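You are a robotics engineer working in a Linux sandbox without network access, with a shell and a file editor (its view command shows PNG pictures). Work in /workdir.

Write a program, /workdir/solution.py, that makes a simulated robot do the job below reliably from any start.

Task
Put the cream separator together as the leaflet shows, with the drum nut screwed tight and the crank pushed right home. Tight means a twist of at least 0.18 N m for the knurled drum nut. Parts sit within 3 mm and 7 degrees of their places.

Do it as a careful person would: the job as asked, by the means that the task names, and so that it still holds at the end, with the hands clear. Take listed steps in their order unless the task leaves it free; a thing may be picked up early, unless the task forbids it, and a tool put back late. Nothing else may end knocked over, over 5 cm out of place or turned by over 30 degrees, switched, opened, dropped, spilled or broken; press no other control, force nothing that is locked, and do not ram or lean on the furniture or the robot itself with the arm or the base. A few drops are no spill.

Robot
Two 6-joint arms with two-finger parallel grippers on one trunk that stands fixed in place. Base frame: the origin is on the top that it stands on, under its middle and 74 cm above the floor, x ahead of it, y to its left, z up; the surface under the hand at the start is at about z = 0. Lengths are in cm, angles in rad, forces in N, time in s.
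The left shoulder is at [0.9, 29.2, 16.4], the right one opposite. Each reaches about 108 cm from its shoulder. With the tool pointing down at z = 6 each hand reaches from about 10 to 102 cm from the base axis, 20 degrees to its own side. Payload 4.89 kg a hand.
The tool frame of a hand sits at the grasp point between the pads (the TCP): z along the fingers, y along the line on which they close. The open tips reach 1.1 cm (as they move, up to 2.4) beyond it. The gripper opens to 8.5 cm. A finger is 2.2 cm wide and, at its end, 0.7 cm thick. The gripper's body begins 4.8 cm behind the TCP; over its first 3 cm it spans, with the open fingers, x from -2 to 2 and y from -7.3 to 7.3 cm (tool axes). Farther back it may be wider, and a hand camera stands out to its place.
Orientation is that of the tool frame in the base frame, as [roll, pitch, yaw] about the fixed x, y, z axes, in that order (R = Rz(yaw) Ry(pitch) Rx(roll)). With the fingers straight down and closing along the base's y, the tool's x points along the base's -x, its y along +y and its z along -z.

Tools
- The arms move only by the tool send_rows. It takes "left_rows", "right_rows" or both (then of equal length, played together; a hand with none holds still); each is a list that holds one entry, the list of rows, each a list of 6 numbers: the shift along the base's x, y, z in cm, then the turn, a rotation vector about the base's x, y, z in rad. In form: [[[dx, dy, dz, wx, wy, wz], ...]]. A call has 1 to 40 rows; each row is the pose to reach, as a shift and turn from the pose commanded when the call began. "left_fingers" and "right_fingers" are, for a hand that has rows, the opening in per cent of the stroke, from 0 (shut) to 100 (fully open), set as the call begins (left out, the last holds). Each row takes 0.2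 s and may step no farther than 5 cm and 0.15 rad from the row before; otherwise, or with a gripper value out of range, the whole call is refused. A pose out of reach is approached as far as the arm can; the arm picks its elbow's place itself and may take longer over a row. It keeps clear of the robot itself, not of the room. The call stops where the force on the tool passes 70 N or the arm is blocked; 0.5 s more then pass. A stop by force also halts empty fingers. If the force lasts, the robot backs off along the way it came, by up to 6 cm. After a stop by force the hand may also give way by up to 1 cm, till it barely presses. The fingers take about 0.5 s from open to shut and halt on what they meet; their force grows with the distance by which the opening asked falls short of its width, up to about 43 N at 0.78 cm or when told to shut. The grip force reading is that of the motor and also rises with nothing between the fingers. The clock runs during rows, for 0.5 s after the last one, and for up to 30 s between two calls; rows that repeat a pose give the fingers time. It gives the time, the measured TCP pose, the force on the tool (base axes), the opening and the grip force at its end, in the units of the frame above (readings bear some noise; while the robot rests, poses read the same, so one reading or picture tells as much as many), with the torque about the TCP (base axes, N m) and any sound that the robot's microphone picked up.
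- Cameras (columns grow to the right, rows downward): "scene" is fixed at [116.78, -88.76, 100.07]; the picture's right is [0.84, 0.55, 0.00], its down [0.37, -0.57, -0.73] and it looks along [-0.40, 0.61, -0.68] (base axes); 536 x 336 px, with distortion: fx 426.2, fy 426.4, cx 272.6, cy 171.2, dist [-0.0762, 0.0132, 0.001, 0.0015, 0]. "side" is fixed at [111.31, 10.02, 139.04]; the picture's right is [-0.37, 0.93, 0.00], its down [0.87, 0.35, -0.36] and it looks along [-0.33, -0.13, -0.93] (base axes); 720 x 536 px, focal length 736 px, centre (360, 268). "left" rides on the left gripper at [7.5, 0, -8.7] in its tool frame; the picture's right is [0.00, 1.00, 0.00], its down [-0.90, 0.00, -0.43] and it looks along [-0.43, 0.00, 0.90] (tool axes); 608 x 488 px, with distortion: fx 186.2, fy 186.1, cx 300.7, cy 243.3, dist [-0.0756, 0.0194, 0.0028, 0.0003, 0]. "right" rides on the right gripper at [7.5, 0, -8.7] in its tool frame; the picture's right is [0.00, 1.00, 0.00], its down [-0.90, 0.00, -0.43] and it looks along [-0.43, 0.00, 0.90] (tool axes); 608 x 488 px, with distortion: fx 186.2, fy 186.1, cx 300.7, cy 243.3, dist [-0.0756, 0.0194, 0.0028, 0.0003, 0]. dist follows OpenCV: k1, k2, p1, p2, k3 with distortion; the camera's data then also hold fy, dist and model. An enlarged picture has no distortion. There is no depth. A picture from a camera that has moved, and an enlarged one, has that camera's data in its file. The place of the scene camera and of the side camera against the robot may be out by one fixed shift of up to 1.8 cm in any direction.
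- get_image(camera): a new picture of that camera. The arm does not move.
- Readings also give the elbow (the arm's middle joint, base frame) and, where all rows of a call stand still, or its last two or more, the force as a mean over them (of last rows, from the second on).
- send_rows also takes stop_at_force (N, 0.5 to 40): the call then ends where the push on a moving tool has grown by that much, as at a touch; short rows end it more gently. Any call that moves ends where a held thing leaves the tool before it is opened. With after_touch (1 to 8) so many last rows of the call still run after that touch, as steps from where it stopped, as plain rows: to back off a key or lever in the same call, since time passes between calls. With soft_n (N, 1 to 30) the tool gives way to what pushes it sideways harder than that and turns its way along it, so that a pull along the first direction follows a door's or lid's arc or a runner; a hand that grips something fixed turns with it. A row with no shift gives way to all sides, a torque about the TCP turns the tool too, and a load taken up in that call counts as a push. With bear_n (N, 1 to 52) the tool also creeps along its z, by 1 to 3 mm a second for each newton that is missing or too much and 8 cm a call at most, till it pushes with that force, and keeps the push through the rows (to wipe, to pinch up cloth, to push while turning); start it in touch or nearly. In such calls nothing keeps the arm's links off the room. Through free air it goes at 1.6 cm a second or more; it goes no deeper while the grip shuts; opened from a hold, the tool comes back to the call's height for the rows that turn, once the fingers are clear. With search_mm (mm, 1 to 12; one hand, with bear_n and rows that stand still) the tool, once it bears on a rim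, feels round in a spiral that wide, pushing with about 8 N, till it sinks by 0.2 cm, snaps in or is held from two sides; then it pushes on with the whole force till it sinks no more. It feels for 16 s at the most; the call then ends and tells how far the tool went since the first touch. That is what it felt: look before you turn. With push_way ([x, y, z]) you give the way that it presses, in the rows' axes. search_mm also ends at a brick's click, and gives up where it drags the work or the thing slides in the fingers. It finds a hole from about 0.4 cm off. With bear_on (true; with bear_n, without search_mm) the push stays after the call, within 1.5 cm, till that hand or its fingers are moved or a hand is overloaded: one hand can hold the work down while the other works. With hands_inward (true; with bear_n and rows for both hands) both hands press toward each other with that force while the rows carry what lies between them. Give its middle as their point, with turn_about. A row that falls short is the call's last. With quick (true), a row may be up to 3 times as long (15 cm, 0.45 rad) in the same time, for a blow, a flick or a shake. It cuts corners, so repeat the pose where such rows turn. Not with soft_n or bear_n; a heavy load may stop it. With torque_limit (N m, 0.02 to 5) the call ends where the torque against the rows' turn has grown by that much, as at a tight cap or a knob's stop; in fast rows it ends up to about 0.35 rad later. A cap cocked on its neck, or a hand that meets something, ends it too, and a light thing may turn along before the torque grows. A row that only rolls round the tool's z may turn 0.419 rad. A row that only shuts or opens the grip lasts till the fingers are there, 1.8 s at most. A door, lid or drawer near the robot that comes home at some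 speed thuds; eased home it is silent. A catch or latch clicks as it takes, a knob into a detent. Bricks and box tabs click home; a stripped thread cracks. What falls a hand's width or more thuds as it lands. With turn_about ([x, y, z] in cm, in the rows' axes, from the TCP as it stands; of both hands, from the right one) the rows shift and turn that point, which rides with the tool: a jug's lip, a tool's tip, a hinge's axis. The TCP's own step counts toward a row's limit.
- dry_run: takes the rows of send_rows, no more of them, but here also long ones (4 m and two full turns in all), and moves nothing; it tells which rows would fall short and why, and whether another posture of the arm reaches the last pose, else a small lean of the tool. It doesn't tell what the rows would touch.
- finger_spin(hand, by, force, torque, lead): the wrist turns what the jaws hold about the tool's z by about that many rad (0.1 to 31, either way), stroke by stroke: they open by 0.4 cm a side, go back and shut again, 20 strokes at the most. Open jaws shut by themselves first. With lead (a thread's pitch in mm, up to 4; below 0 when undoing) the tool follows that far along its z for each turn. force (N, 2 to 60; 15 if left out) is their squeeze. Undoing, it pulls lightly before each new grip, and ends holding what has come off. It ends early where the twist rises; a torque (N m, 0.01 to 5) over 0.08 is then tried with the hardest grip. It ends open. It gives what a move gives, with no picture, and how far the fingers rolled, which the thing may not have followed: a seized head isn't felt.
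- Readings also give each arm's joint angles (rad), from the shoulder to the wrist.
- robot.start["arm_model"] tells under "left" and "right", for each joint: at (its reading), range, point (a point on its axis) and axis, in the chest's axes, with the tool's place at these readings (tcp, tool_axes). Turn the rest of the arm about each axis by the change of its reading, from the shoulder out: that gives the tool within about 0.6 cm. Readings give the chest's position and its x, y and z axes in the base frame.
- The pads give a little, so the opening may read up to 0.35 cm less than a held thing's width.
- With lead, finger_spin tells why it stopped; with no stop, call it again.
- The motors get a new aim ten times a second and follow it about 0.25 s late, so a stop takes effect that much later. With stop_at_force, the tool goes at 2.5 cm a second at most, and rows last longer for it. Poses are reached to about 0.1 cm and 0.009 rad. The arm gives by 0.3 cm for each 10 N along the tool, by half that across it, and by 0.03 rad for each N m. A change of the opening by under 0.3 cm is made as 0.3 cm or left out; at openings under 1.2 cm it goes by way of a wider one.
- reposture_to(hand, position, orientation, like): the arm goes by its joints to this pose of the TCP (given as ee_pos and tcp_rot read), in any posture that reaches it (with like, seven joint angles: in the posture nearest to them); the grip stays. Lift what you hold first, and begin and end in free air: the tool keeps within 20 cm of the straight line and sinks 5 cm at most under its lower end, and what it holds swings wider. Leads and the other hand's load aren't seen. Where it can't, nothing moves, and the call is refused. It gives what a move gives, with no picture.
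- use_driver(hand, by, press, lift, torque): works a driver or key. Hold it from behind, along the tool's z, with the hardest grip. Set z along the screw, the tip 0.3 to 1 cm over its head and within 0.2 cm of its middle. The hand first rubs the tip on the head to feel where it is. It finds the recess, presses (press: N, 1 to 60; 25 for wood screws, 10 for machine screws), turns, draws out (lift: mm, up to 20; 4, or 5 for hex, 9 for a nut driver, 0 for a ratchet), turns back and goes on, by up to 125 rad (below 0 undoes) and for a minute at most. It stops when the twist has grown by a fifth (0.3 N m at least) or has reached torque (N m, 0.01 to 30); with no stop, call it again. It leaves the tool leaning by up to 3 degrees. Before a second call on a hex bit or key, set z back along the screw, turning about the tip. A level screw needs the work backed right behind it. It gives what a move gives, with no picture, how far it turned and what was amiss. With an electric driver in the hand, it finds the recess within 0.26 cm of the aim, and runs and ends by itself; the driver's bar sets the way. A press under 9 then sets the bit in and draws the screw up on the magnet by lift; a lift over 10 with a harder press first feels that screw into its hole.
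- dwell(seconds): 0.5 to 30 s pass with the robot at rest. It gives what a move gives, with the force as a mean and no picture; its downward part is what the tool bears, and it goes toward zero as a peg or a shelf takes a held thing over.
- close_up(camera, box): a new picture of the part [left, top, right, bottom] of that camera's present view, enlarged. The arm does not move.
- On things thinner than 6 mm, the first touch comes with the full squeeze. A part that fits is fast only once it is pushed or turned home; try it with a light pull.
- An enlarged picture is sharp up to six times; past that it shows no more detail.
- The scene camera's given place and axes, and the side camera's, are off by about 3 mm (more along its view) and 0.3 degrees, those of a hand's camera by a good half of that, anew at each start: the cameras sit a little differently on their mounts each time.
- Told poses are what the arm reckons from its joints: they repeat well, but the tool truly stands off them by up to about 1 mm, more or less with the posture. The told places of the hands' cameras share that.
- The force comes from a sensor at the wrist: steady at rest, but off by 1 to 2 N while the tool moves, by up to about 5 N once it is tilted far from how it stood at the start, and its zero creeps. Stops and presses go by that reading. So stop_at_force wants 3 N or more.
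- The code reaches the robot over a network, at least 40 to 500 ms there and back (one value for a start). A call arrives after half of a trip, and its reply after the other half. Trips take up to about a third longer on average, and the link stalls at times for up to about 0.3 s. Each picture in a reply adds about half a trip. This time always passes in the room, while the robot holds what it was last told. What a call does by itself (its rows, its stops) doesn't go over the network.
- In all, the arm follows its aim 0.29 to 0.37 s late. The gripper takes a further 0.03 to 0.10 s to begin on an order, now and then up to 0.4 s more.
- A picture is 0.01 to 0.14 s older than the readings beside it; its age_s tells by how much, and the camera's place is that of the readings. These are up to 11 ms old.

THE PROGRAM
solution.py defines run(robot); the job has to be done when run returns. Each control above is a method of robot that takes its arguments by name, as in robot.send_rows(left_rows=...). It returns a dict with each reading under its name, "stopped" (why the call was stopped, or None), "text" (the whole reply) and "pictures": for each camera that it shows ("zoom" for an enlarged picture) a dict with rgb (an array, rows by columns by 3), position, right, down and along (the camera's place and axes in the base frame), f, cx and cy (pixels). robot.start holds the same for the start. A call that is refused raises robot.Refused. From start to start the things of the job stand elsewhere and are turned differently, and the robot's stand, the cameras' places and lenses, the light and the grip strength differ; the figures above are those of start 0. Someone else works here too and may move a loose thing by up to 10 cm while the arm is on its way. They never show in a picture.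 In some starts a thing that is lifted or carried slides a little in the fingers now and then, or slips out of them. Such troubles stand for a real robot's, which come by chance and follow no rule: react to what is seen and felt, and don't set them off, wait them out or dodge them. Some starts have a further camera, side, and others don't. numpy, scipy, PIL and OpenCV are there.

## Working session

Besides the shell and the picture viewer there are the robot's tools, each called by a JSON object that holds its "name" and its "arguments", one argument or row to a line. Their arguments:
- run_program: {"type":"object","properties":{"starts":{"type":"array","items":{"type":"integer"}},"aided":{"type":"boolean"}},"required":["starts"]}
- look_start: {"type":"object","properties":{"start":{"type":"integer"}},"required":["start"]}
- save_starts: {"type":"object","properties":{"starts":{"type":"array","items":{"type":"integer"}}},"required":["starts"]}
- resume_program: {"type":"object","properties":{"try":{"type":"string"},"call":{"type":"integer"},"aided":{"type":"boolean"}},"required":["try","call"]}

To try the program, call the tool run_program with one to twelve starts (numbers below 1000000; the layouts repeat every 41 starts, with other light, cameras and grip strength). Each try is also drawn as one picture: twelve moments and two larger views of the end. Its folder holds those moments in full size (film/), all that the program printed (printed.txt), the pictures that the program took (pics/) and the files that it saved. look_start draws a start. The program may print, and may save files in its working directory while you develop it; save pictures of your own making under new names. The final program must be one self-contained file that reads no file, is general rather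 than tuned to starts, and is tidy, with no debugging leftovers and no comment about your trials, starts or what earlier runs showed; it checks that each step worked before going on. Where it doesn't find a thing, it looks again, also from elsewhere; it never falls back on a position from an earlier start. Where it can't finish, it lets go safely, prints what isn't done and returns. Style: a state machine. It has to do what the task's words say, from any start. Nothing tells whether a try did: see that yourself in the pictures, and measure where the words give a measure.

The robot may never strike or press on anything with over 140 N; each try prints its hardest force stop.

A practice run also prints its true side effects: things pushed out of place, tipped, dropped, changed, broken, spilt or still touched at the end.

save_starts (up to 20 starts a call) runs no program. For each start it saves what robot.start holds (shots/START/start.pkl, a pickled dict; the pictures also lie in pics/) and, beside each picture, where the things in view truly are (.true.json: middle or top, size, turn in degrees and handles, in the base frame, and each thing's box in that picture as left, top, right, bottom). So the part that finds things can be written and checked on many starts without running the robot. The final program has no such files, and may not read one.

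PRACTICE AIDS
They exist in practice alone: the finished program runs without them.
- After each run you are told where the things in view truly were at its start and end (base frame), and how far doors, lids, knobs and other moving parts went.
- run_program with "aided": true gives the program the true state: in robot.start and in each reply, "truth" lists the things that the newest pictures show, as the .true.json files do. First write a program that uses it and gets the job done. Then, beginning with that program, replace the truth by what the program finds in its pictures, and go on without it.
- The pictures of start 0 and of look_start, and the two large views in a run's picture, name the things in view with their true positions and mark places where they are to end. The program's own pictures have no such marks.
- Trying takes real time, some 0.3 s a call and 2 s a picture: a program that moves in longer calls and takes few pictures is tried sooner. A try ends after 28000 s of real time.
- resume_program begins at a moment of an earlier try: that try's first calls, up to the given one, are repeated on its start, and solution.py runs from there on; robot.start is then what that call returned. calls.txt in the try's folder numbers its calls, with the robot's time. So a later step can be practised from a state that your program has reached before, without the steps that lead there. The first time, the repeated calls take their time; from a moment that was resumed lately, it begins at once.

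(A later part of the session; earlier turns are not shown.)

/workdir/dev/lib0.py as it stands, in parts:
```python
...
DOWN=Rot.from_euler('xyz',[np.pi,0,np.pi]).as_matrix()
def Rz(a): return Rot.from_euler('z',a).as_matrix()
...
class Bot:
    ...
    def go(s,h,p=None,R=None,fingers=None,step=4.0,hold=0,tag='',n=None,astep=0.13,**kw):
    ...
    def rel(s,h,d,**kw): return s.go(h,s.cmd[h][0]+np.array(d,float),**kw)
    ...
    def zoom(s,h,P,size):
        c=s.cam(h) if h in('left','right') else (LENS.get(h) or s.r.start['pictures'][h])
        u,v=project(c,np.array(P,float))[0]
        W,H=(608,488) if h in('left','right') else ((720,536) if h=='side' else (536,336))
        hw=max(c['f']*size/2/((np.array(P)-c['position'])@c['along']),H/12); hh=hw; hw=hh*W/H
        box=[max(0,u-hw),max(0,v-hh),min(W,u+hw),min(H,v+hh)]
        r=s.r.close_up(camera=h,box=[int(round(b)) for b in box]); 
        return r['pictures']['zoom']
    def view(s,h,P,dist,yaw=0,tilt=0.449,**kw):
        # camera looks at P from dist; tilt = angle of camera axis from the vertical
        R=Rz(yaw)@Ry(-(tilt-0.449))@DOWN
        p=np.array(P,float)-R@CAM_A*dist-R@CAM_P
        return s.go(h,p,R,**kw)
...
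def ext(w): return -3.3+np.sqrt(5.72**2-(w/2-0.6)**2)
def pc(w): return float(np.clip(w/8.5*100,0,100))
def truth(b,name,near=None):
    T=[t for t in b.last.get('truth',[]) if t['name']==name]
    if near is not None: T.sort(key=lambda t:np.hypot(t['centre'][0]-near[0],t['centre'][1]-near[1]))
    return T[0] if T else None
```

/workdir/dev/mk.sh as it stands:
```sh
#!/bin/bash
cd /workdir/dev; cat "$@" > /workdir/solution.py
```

View /workdir/pics/m.png

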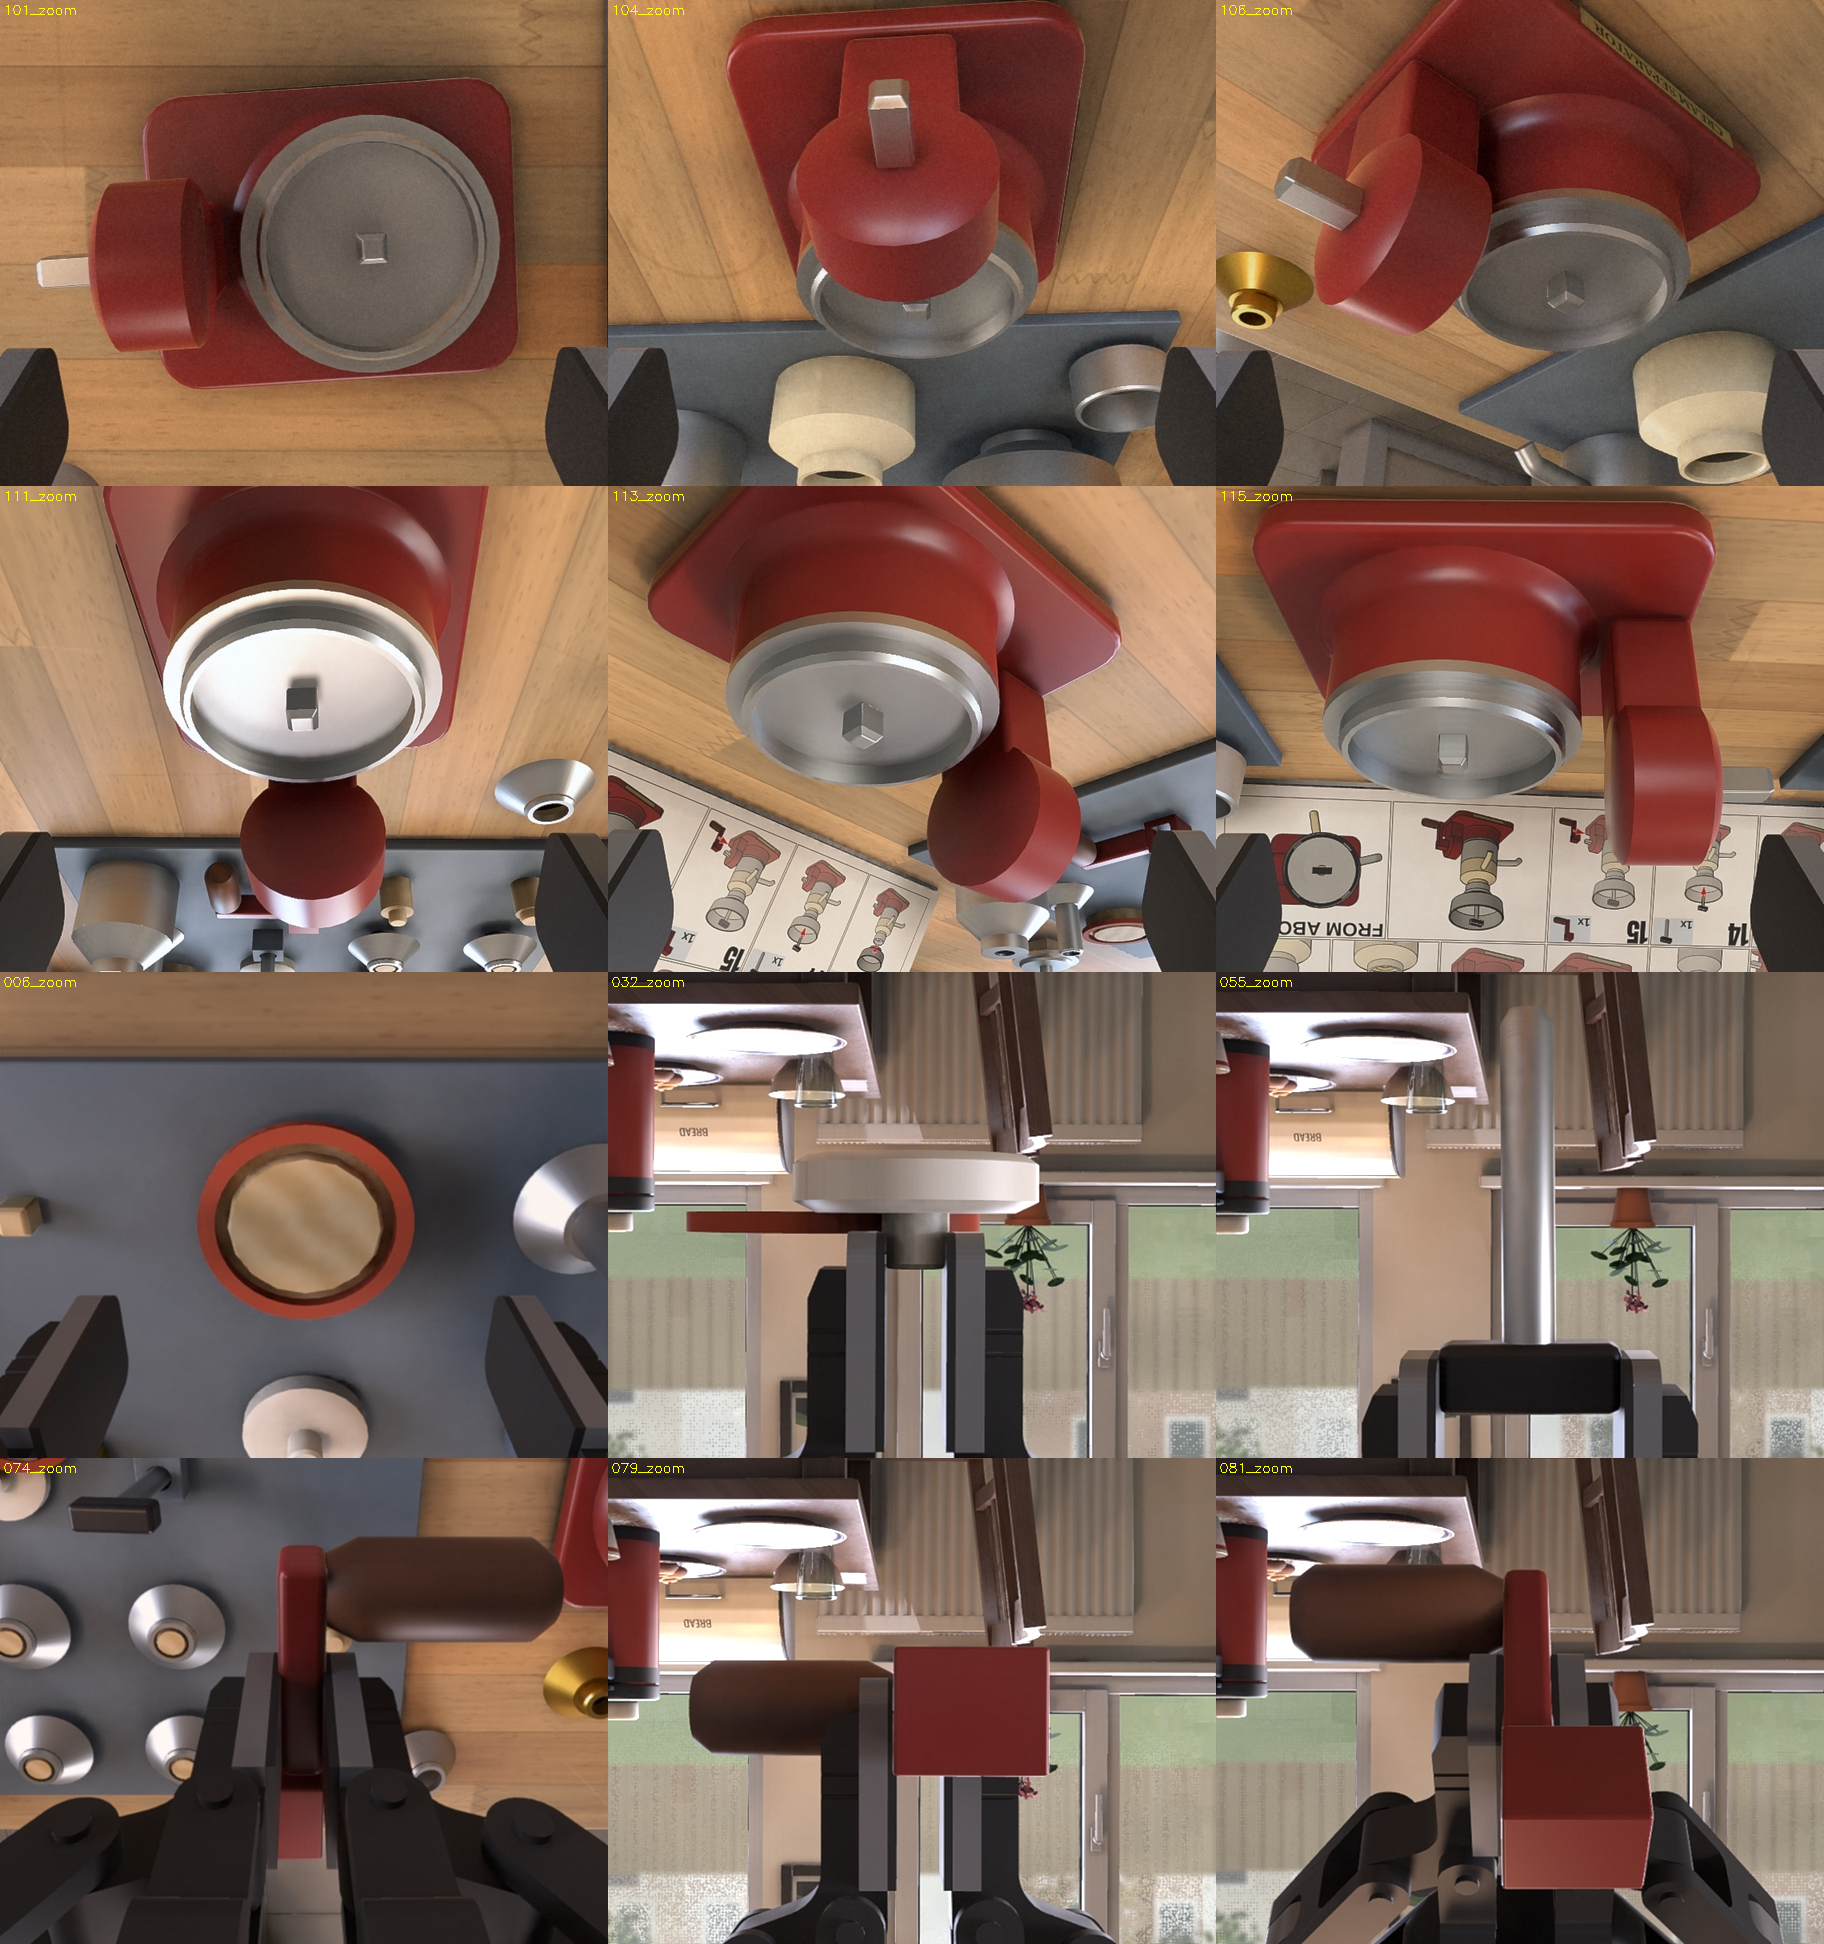

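View /workdir/pics/m2.png

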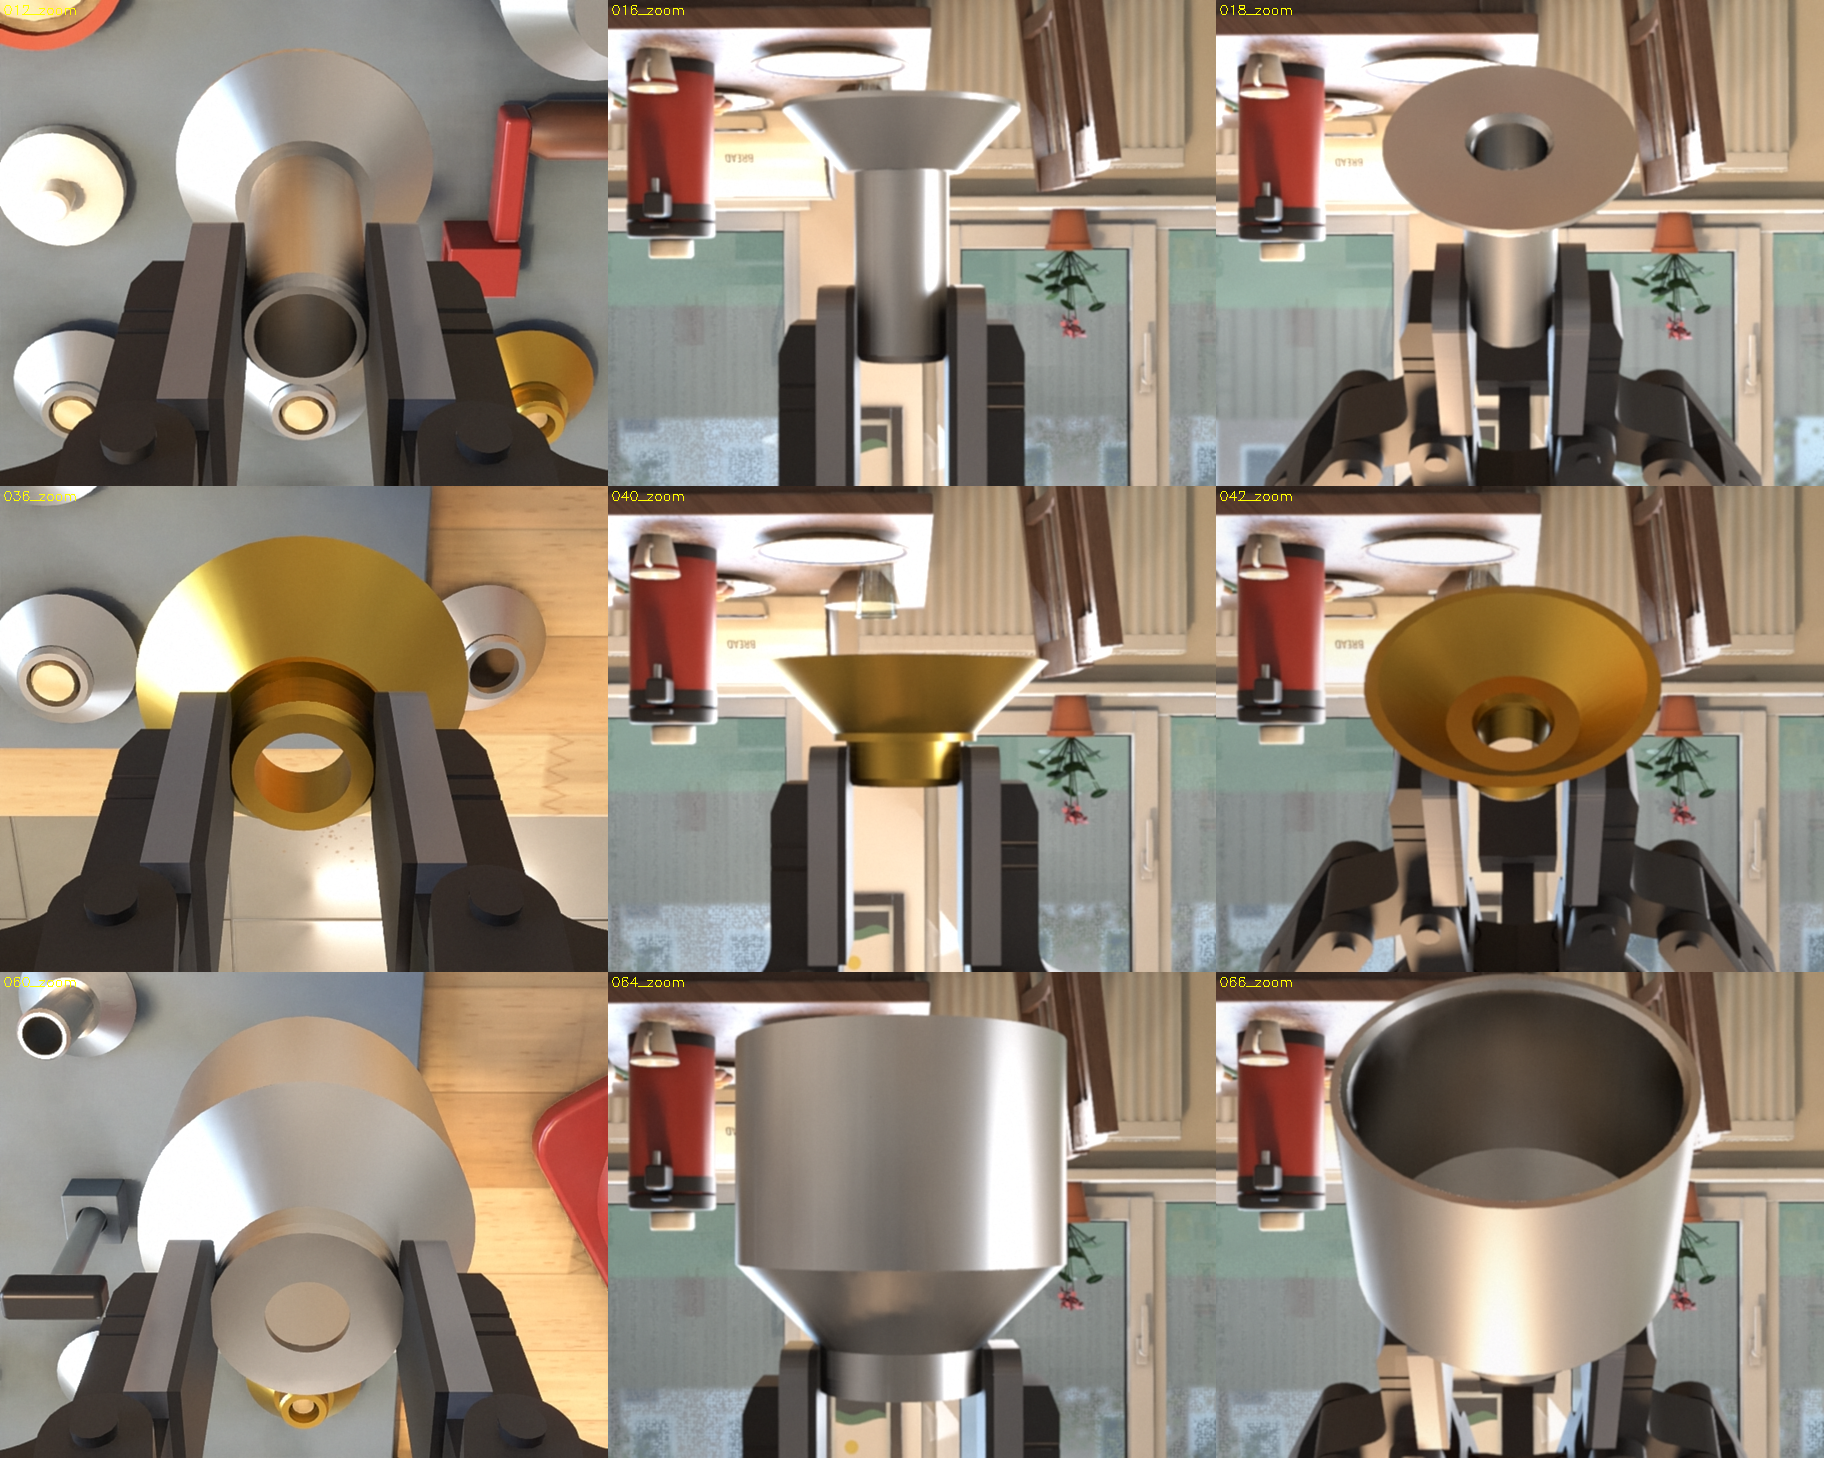

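```bash
cd /workdir/dev; cat > e5.py <<'E'
def run(robot):
    b=Bot(robot); t0=time.time(); h='right'
    T={t['name']:t for t in robot.start['truth']}
    x,y=T['drum seal']['centre'][:2]
    b.go('left',[55,30,38]); b.go(h,[x+10,y-15,25],Rz(2.0)@DOWN)
    b.view(h,[x,y,1.5],22,2.2,1.0,hold=2); b.zoom(h,[x,y,1.5],7);b.zoom(h,[x+8.4,y-8.4,1.5],7)
    b.go(h,[x,y,20],DOWN)
    for tip,wc in ((1.78,5.9),(1.78,5.6),(1.78,5.0),(1.78,0)):
        b.go(h,[x,y,9],DOWN,fingers=pc(7.2)); t=truth(b,'drum seal'); print(t); x,y=t['centre'][:2]; 
        b.go(h,[x,y,6]); b.go(h,[x,y,tip+ext(6.1)],step=1,stop_at_force=4)
        b.go(h,fingers=pc(wc),hold=4,tag='grip %s'%wc); p=b.cmd[h][0].copy()
        b.zoom(h,[x,y,2],8)
        r=b.rel(h,[0,0,0.5],hold=2,tag='up',step=0.2)
        r=b.rel(h,[0,0,1.5],hold=2,tag='up',step=0.3)
        b.zoom(h,[x,y,4],8); print(truth(b,'drum seal'))
        if not r['stopped']:
            r=b.rel(h,[0,0,10],hold=2,tag='up'); print(truth(b,'drum seal'))
        b.go(h,p+[0,0,0.1],step=1,stop_at_force=4,tag='down')
        b.go(h,fingers=pc(7.2),hold=3)
E
./mk.sh lib0.py e5.py
```

```text
(no output)
```

{"name": "run_program", "arguments": {
  "starts": [0],
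  "aided": true
}}

```text
start 0: the program ran to its end; ended at 95 s after 50 calls; force stops 0; side effects: none; picture: runs/010_start0/film.png
truly, at the start (base frame, cm): separator stand middle [50.5, 7.9, 5.2], turned -86.0 degrees; drum bottom middle [29.4, -34.7, 4.9], turned 5.0 degrees; drum seal middle [39.4, -30.2, 1.9], turned 90.0 degrees; milk distributor middle [39.4, -21.8, 3.1], turned 90.0 degrees; cone disc middle [69.4, -41.7, 1.3], turned -25.0 degrees; cone disc middle [64.6, -30.2, 2.5], turned 90.0 degrees; cone disc middle [64.6, -21.8, 2.5], turned 90.0 degrees; cone disc middle [63.3, -3.6, 0.8], turned 178.0 degrees; cone disc middle [60.8, -42.4, 1.6], turned 70.0 degrees; cone disc middle [56.2, -30.2, 2.5], turned 90.0 degrees; cone disc middle [56.2, -21.8, 2.5], turned 90.0 degrees; brass cone middle [66.8, 5.6, 1.1], turned 143.0 degrees; drum hood middle [39.4, -13.4, 4.0], turned 90.0 degrees; milk float middle [47.5, -27.5, 1.8], turned -82.0 degrees; milk stopper middle [47.8, -21.8, 4.6], turned 90.0 degrees; separator crank middle [47.9, -13.5, 1.8], turned 90.0 degrees
truly, at the end (base frame, cm): separator stand middle [50.5, 7.9, 5.2], turned -86.0 degrees; drum bottom middle [29.4, -34.7, 4.9], turned 5.0 degrees; drum seal middle [39.3, -30.2, 1.9], turned 88.0 degrees; milk distributor middle [39.4, -21.8, 3.1], turned 90.0 degrees; cone disc middle [69.4, -41.7, 1.3], turned -25.0 degrees; cone disc middle [64.6, -30.2, 2.5], turned 90.0 degrees; cone disc middle [64.6, -21.8, 2.5], turned 90.0 degrees; cone disc middle [63.3, -3.6, 0.8], turned 178.0 degrees; cone disc middle [60.8, -42.4, 1.6], turned 70.0 degrees; cone disc middle [56.2, -30.2, 2.5], turned 90.0 degrees; cone disc middle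 [56.2, -21.8, 2.5], turned 90.0 degrees; brass cone middle [66.8, 5.6, 1.1], turned 143.0 degrees; drum hood middle [39.4, -13.4, 4.0], turned 90.0 degrees; milk float middle [47.5, -27.5, 1.8], turned -82.0 degrees; milk stopper middle [47.8, -21.8, 4.6], turned 90.0 degrees; separator crank middle [47.9, -13.5, 1.8], turned 90.0 degrees
.4], 'yaw': 90.0, 'tilt': 0, 'foot_top_z': [1.7, 2.1]}
down t 51.8 right [39.42, -30.2, 4.06] [3.14, 0.0, 3.138] F [-0.1, 0.3, 1.4] T [0.01, -0.02, 0.01] w 5.56 0.0 cmd [ 39.42 -30.2    4.06] STOP
{'name': 'drum seal', 'centre': [39.4, -30.2, 1.9], 'size': [6.1, 6.1, 0.4], 'yaw': 90.0, 'tilt': 0, 'foot_top_z': [1.7, 2.1]}
grip 5.0 t 59.8 right [39.39, -30.18, 3.68] [3.138, 0.0, 3.138] F [-0.09, 0.04, 0.96] T [0.0, -0.03, 0.02] w 6.09 35.4 cmd [ 39.4  -30.2    3.65] 
up t 61.9 right [39.4, -30.21, 4.19] [3.14, 0.0, 3.138] F [-0.39, 0.0, 1.14] T [-0.09, 0.0, -0.02] w 4.87 0.4 cmd [ 39.4  -30.21   4.19] STOP
     > stopped in row 5 (right hand): the held thing left the tool; the commanded pose is now the measured one
up t 64.3 right [39.4, -30.19, 5.65] [3.14, 0.0, 3.138] F [-0.21, 0.03, -0.35] T [0.02, -0.05, 0.0] w 4.87 0.1 cmd [ 39.4  -30.21   5.69] 
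{'name': 'drum seal', 'centre': [39.4, -30.2, 1.9], 'size': [6.1, 6.1, 0.4], 'yaw': 90.0, 'tilt': 0, 'foot_top_z': [1.7, 2.1]}
up t 66.5 right [39.32, -30.18, 15.7] [3.14, 0.0, 3.138] F [-0.46, -0.11, 0.38] T [0.05, 0.03, 0.0] w 4.87 0.0 cmd [ 39.4  -30.21  15.69] 
{'name': 'drum seal', 'centre': [39.4, -30.2, 1.9], 'size': [6.1, 6.1, 0.4], 'yaw': 90.0, 'tilt': 0, 'foot_top_z': [1.7, 2.1]}
down t 72.3 right [39.39, -30.21, 4.2] [3.14, 0.0, 3.138] F [-0.2, 0.3, 1.5] T [-0.04, -0.03, 0.01] w 4.87 0.2 cmd [ 39.39 -30.21   4.2 ] STOP
{'name': 'drum seal', 'centre': [39.4, -30.2, 1.9], 'size': [6.1, 6.1, 0.4], 'yaw': 90.0, 'tilt': 0, 'foot_top_z': [1.7, 2.1]}
grip 0 t 80.2 right [39.44, -30.19, 3.66] [3.14, 0.0, 3.138] F [-0.02, -0.04, 0.35] T [0.05, -0.03, 0.01] w 6.09 42.8 cmd [ 39.4  -30.2    3.65] 
up t 82.3 right [39.39, -30.2, 4.48] [-3.141, 0.002, 3.138] F [-1.74, -0.23, 7.13] T [-0.05, 0.06, 0.03] w 2.8 42.9 cmd [ 39.4  -30.2    4.15] 
up t 84.8 right [39.43, -30.2, 5.62] [3.14, 0.002, 3.138] F [-0.42, -0.24, -0.34] T [0.04, -0.05, 0.0] w 2.8 43.6 cmd [ 39.4  -30.2    5.65] 
{'name': 'drum seal', 'centre': [39.3, -30.2, 3.4], 'size': [6.1, 6.1, 0.4], 'yaw': 89.0, 'tilt': 0, 'foot_top_z': [3.2, 3.7]}
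up t 86.9 right [39.38, -30.2, 15.63] [3.14, 0.002, 3.138] F [-0.42, -0.13, -0.07] T [0.03, 0.0, 0.0] w 2.8 43.1 cmd [ 39.4  -30.2   15.65] 
{'name': 'drum seal', 'centre': [39.3, -30.2, 13.5], 'size': [6.1, 6.1, 0.4], 'yaw': 89.0, 'tilt': 0, 'foot_top_z': [13.2, 13.7]}
down t 92.5 right [39.4, -30.17, 4.46] [3.14, 0.002, 3.138] F [0.0, -0.3, 1.3] T [0.03, -0.04, 0.02] w 2.8 42.8 cmd [ 39.4  -30.17   4.46] STOP
```

```bash
cd /workdir; R=$(ls -d runs/* | tail -1); cut -c1-130 $R/printed.txt | head -16; python3 dev/ut.py pics/m.png 4 0.75 $R/pics/*zoom.png
```

```text
{'name': 'drum seal', 'centre': [39.4, -30.2, 1.9], 'size': [6.1, 6.1, 0.4], 'yaw': 90.0, 'tilt': 0, 'foot_top_z': [1.7, 2.1]}
grip 5.9 t 19.6 right [39.4, -30.2, 3.68] [3.138, 0.0, 3.138] F [-0.48, -0.02, 0.22] T [0.02, -0.06, 0.01] w 6.09 4.3 cmd [ 39.4  
up t 21.2 right [39.4, -30.22, 4.18] [3.138, 0.0, 3.138] F [-0.37, -0.06, -0.17] T [-0.03, -0.02, 0.0] w 5.92 0.0 cmd [ 39.4  -30.
     > stopped in row 5 (right hand): the held thing left the tool; the commanded pose is now the measured one
up t 23.6 right [39.37, -30.21, 5.66] [3.138, 0.0, 3.138] F [-0.04, -0.17, -0.05] T [0.01, 0.02, 0.0] w 5.92 0.1 cmd [ 39.4  -30.2
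{'name': 'drum seal', 'centre': [39.4, -30.2, 1.9], 'size': [6.1, 6.1, 0.4], 'yaw': 90.0, 'tilt': 0, 'foot_top_z': [1.7, 2.1]}
up t 25.8 right [39.35, -30.2, 15.65] [3.138, 0.0, 3.138] F [-0.41, -0.06, 0.22] T [0.03, -0.01, -0.01] w 5.92 0.0 cmd [ 39.4  -30
{'name': 'drum seal', 'centre': [39.4, -30.2, 1.9], 'size': [6.1, 6.1, 0.4], 'yaw': 90.0, 'tilt': 0, 'foot_top_z': [1.7, 2.1]}
down t 31.6 right [39.41, -30.21, 3.93] [3.138, 0.0, 3.138] F [-0.2, 0.2, 1.3] T [-0.01, -0.01, 0.0] w 5.92 0.9 cmd [ 39.41 -30.21
{'name': 'drum seal', 'centre': [39.4, -30.2, 1.9], 'size': [6.1, 6.1, 0.4], 'yaw': 90.0, 'tilt': 0, 'foot_top_z': [1.7, 2.1]}
grip 5.6 t 39.5 right [39.36, -30.15, 3.63] [3.138, 0.0, 3.138] F [0.07, -0.22, 0.38] T [0.01, 0.05, 0.01] w 6.09 16.4 cmd [ 39.4 
up t 41.4 right [39.38, -30.21, 4.14] [3.138, 0.0, 3.138] F [-0.17, -0.22, -0.12] T [0.04, 0.0, 0.01] w 5.56 0.0 cmd [ 39.38 -30.2
     > stopped in row 5 (right hand): the held thing left the tool; the commanded pose is now the measured one
up t 43.9 right [39.37, -30.19, 5.59] [3.138, 0.0, 3.138] F [-0.17, -0.05, -0.39] T [0.01, 0.0, 0.0] w 5.56 0.1 cmd [ 39.38 -30.21
{'name': 'drum seal', 'centre': [39.4, -30.2, 1.9], 'size': [6.1, 6.1, 0.4], 'yaw': 90.0, 'tilt': 0, 'foot_top_z': [1.7, 2.1]}
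up t 46.0 right [39.36, -30.18, 15.67] [3.138, 0.0, 3.138] F [-0.6, -0.02, 0.02] T [-0.01, -0.03, 0.0] w 5.56 0.0 cmd [ 39.38 -30.
```

View /workdir/pics/m.png

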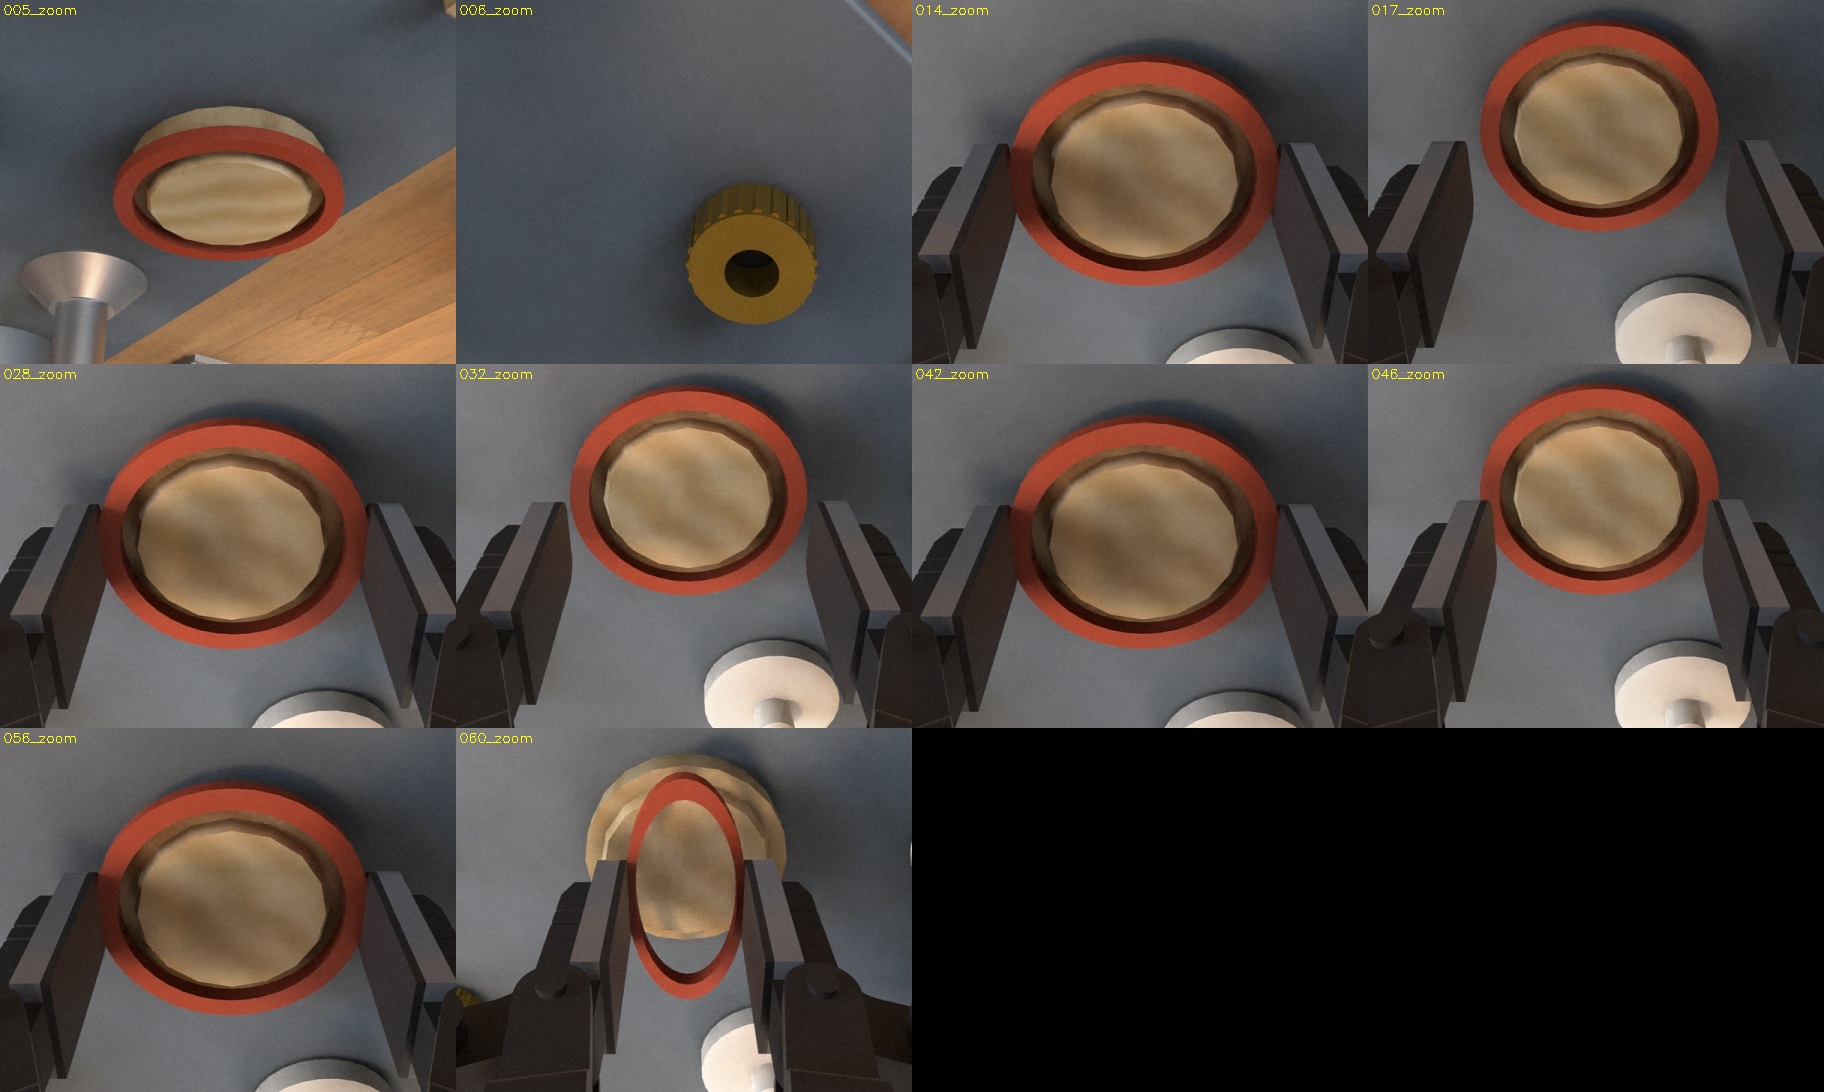

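```bash
cd /workdir; ls; ls dev runs pics; cat dev/lib0.py; cat dev/ut.py
```

```text
dev
pics
runs
shots
solution.py
start0
dev:
e1.py
e2.py
e3.py
e4.py
e5.py
lib0.py
mk.sh
ortho.py
ut.py

pics:
leaflet0.png
m.png
m2.png
m_side0.png
m_side1.png
ov0.png
ov1.png
ov2.png
ov3.png
ov4.png

runs:
003_start0
004_start0
005_start0
006_start0
007_start0
008_start0
009_start0
009_start13
009_start23
010_start0
import numpy as np, cv2, pickle, os, time
from scipy.spatial.transform import Rotation as Rot
DOWN=Rot.from_euler('xyz',[np.pi,0,np.pi]).as_matrix()
def Rz(a): return Rot.from_euler('z',a).as_matrix()
def Ry(a): return Rot.from_euler('y',a).as_matrix()
def Rx(a): return Rot.from_euler('x',a).as_matrix()
CAM_P=np.array([7.5,0,-8.7]); CAM_A=np.array([-0.4338,0,0.901])
def project(pic,P):
    P=np.atleast_2d(P)-pic['position']
    z=P@pic['along']; x=P@pic['right']/z; y=P@pic['down']/z
    if pic.get('dist') is not None:
        k1,k2,p1,p2,k3=pic['dist']; r2=x*x+y*y; s=1+k1*r2+k2*r2*r2
        x,y=x*s+2*p1*x*y+p2*(r2+2*x*x), y*s+p1*(r2+2*y*y)+2*p2*x*y
    return np.c_[pic['f']*x+pic['cx'],pic.get('fy',pic['f'])*y+pic['cy']]
class Bot:
    def __init__(s,robot):
        s.r=robot; s.last=robot.start; s.cmd={}; s.lens={}
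        for h in ('left','right'): s.sync(h)
        s.verbose=True
    def pose(s,h): return np.array(s.last[h+'_ee_pos'],float),Rot.from_euler('xyz',s.last[h+'_tcp_rot']).as_matrix()
    def sync(s,h): s.cmd[h]=s.pose(h)
    def show(s,h,tag=''):
        r=s.last
        print(tag,'t',r['clock'],h,r[h+'_ee_pos'],r[h+'_tcp_rot'],'F',r.get(h+'_mean force',r[h+'_contact_force']),'T',r[h+'_torque'],'w',r[h+'_gripper_width'],r[h+'_finger_force'],'cmd',np.round(s.cmd[h][0],2),'STOP' if r['stopped'] else '')
        std=('clock','left_','right_','chest')
        for l in r['text'].split('\n'):
            if not l.startswith(std) and 'joints allow' not in l and 'changed by as much as was asked' not in l: print('     >',l[:300])
    def go(s,h,p=None,R=None,fingers=None,step=4.0,hold=0,tag='',n=None,astep=0.13,**kw):
        p0,R0=s.cmd[h]
        p=p0 if p is None else np.array(p,float); R=R0 if R is None else R
        d=p-p0; w=Rot.from_matrix(R@R0.T).as_rotvec()
        if n is None: n=int(max(np.linalg.norm(d)/step,np.linalg.norm(w)/astep))+1
        rows=[list(map(float,np.r_[d*(i+1)/n,w*(i+1)/n])) for i in range(n)]
        rows+=[rows[-1]]*hold
        a={h+'_rows':[rows]}; a.update(kw)
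        if fingers is not None: a[h+'_fingers']=fingers
        s.last=s.r.send_rows(**a); s.cmd[h]=(p,R)
        if s.last['stopped'] or 'out of reach' in s.last['text'] or 'bear_n' in kw or 'soft_n' in kw: s.sync(h)
        if tag or s.last['stopped'] or 'out of reach' in s.last['text']: s.show(h,tag)
        return s.last
    def rel(s,h,d,**kw): return s.go(h,s.cmd[h][0]+np.array(d,float),**kw)
    def cam(s,h):
        p,R=s.pose(h); c=dict(LENS.get(h) or s.r.start['pictures'][h])
        a=CAM_A; 
        c.update(position=p+R@CAM_P,along=R@a,right=R[:,1],down=R@np.array([-a[2],0,a[0]]))
        return c
    def zoom(s,h,P,size):
        c=s.cam(h) if h in('left','right') else (LENS.get(h) or s.r.start['pictures'][h])
        u,v=project(c,np.array(P,float))[0]
        W,H=(608,488) if h in('left','right') else ((720,536) if h=='side' else (536,336))
        hw=max(c['f']*size/2/((np.array(P)-c['position'])@c['along']),H/12); hh=hw; hw=hh*W/H
        box=[max(0,u-hw),max(0,v-hh),min(W,u+hw),min(H,v+hh)]
        r=s.r.close_up(camera=h,box=[int(round(b)) for b in box]); 
        return r['pictures']['zoom']
    def view(s,h,P,dist,yaw=0,tilt=0.449,**kw):
        # camera looks at P from dist; tilt = angle of camera axis from the vertical
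        R=Rz(yaw)@Ry(-(tilt-0.449))@DOWN
        p=np.array(P,float)-R@CAM_A*dist-R@CAM_P
        return s.go(h,p,R,**kw)
LENS={}

def ext(w): return -3.3+np.sqrt(5.72**2-(w/2-0.6)**2)
def pc(w): return float(np.clip(w/8.5*100,0,100))
def truth(b,name,near=None):
    T=[t for t in b.last.get('truth',[]) if t['name']==name]
    if near is not None: T.sort(key=lambda t:np.hypot(t['centre'][0]-near[0],t['centre'][1]-near[1]))
    return T[0] if T else None
import json,glob,cv2,numpy as np,sys,os
def load(path):
    d=json.load(open(path.replace('.png','.json')))
    for k in ('position','right','down','along','dist'):
        if k in d: d[k]=np.array(d[k],float)
    d['rgb']=cv2.imread(path)[:,:,::-1].copy(); return d
def montage(ims,cols,size=None):
    if size: ims=[cv2.resize(i,size,interpolation=cv2.INTER_AREA) for i in ims]
    H=max(i.shape[0] for i in ims); W=max(i.shape[1] for i in ims)
    rows=(len(ims)+cols-1)//cols
    o=np.zeros((rows*H,cols*W,3),np.uint8)
    for k,i in enumerate(ims):
        if i.ndim==2: i=cv2.cvtColor(i,cv2.COLOR_GRAY2BGR)
        o[k//cols*H:k//cols*H+i.shape[0],k%cols*W:k%cols*W+i.shape[1]]=i
    return o
if __name__=='__main__':
    out=sys.argv[1]; cols=int(sys.argv[2]); sc=float(sys.argv[3]); ims=[]
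    for f in sys.argv[4:]:
        i=cv2.imread(f); i=cv2.resize(i,None,fx=sc,fy=sc,interpolation=cv2.INTER_AREA if sc<1 else cv2.INTER_CUBIC)
        cv2.putText(i,os.path.basename(f)[:-4],(3,14),0,0.45,(0,255,255),1); ims.append(i)
    cv2.imwrite(out,montage(ims,cols))
def ray(p,u,v):
    d=p['along']+p['right']*(u-p['cx'])/p['f']+p['down']*(v-p['cy'])/p['f']; return d/np.linalg.norm(d)
def tri(*a):
    A=np.zeros((3,3)); b=np.zeros(3)
    for p,u,v in a:
        d=ray(p,u,v); M=np.eye(3)-np.outer(d,d); A+=M; b+=M@p['position']
    return np.linalg.solve(A,b)
def onz(p,u,v,z):
    d=ray(p,u,v); return p['position']+d*(z-p['position'][2])/d[2]
```

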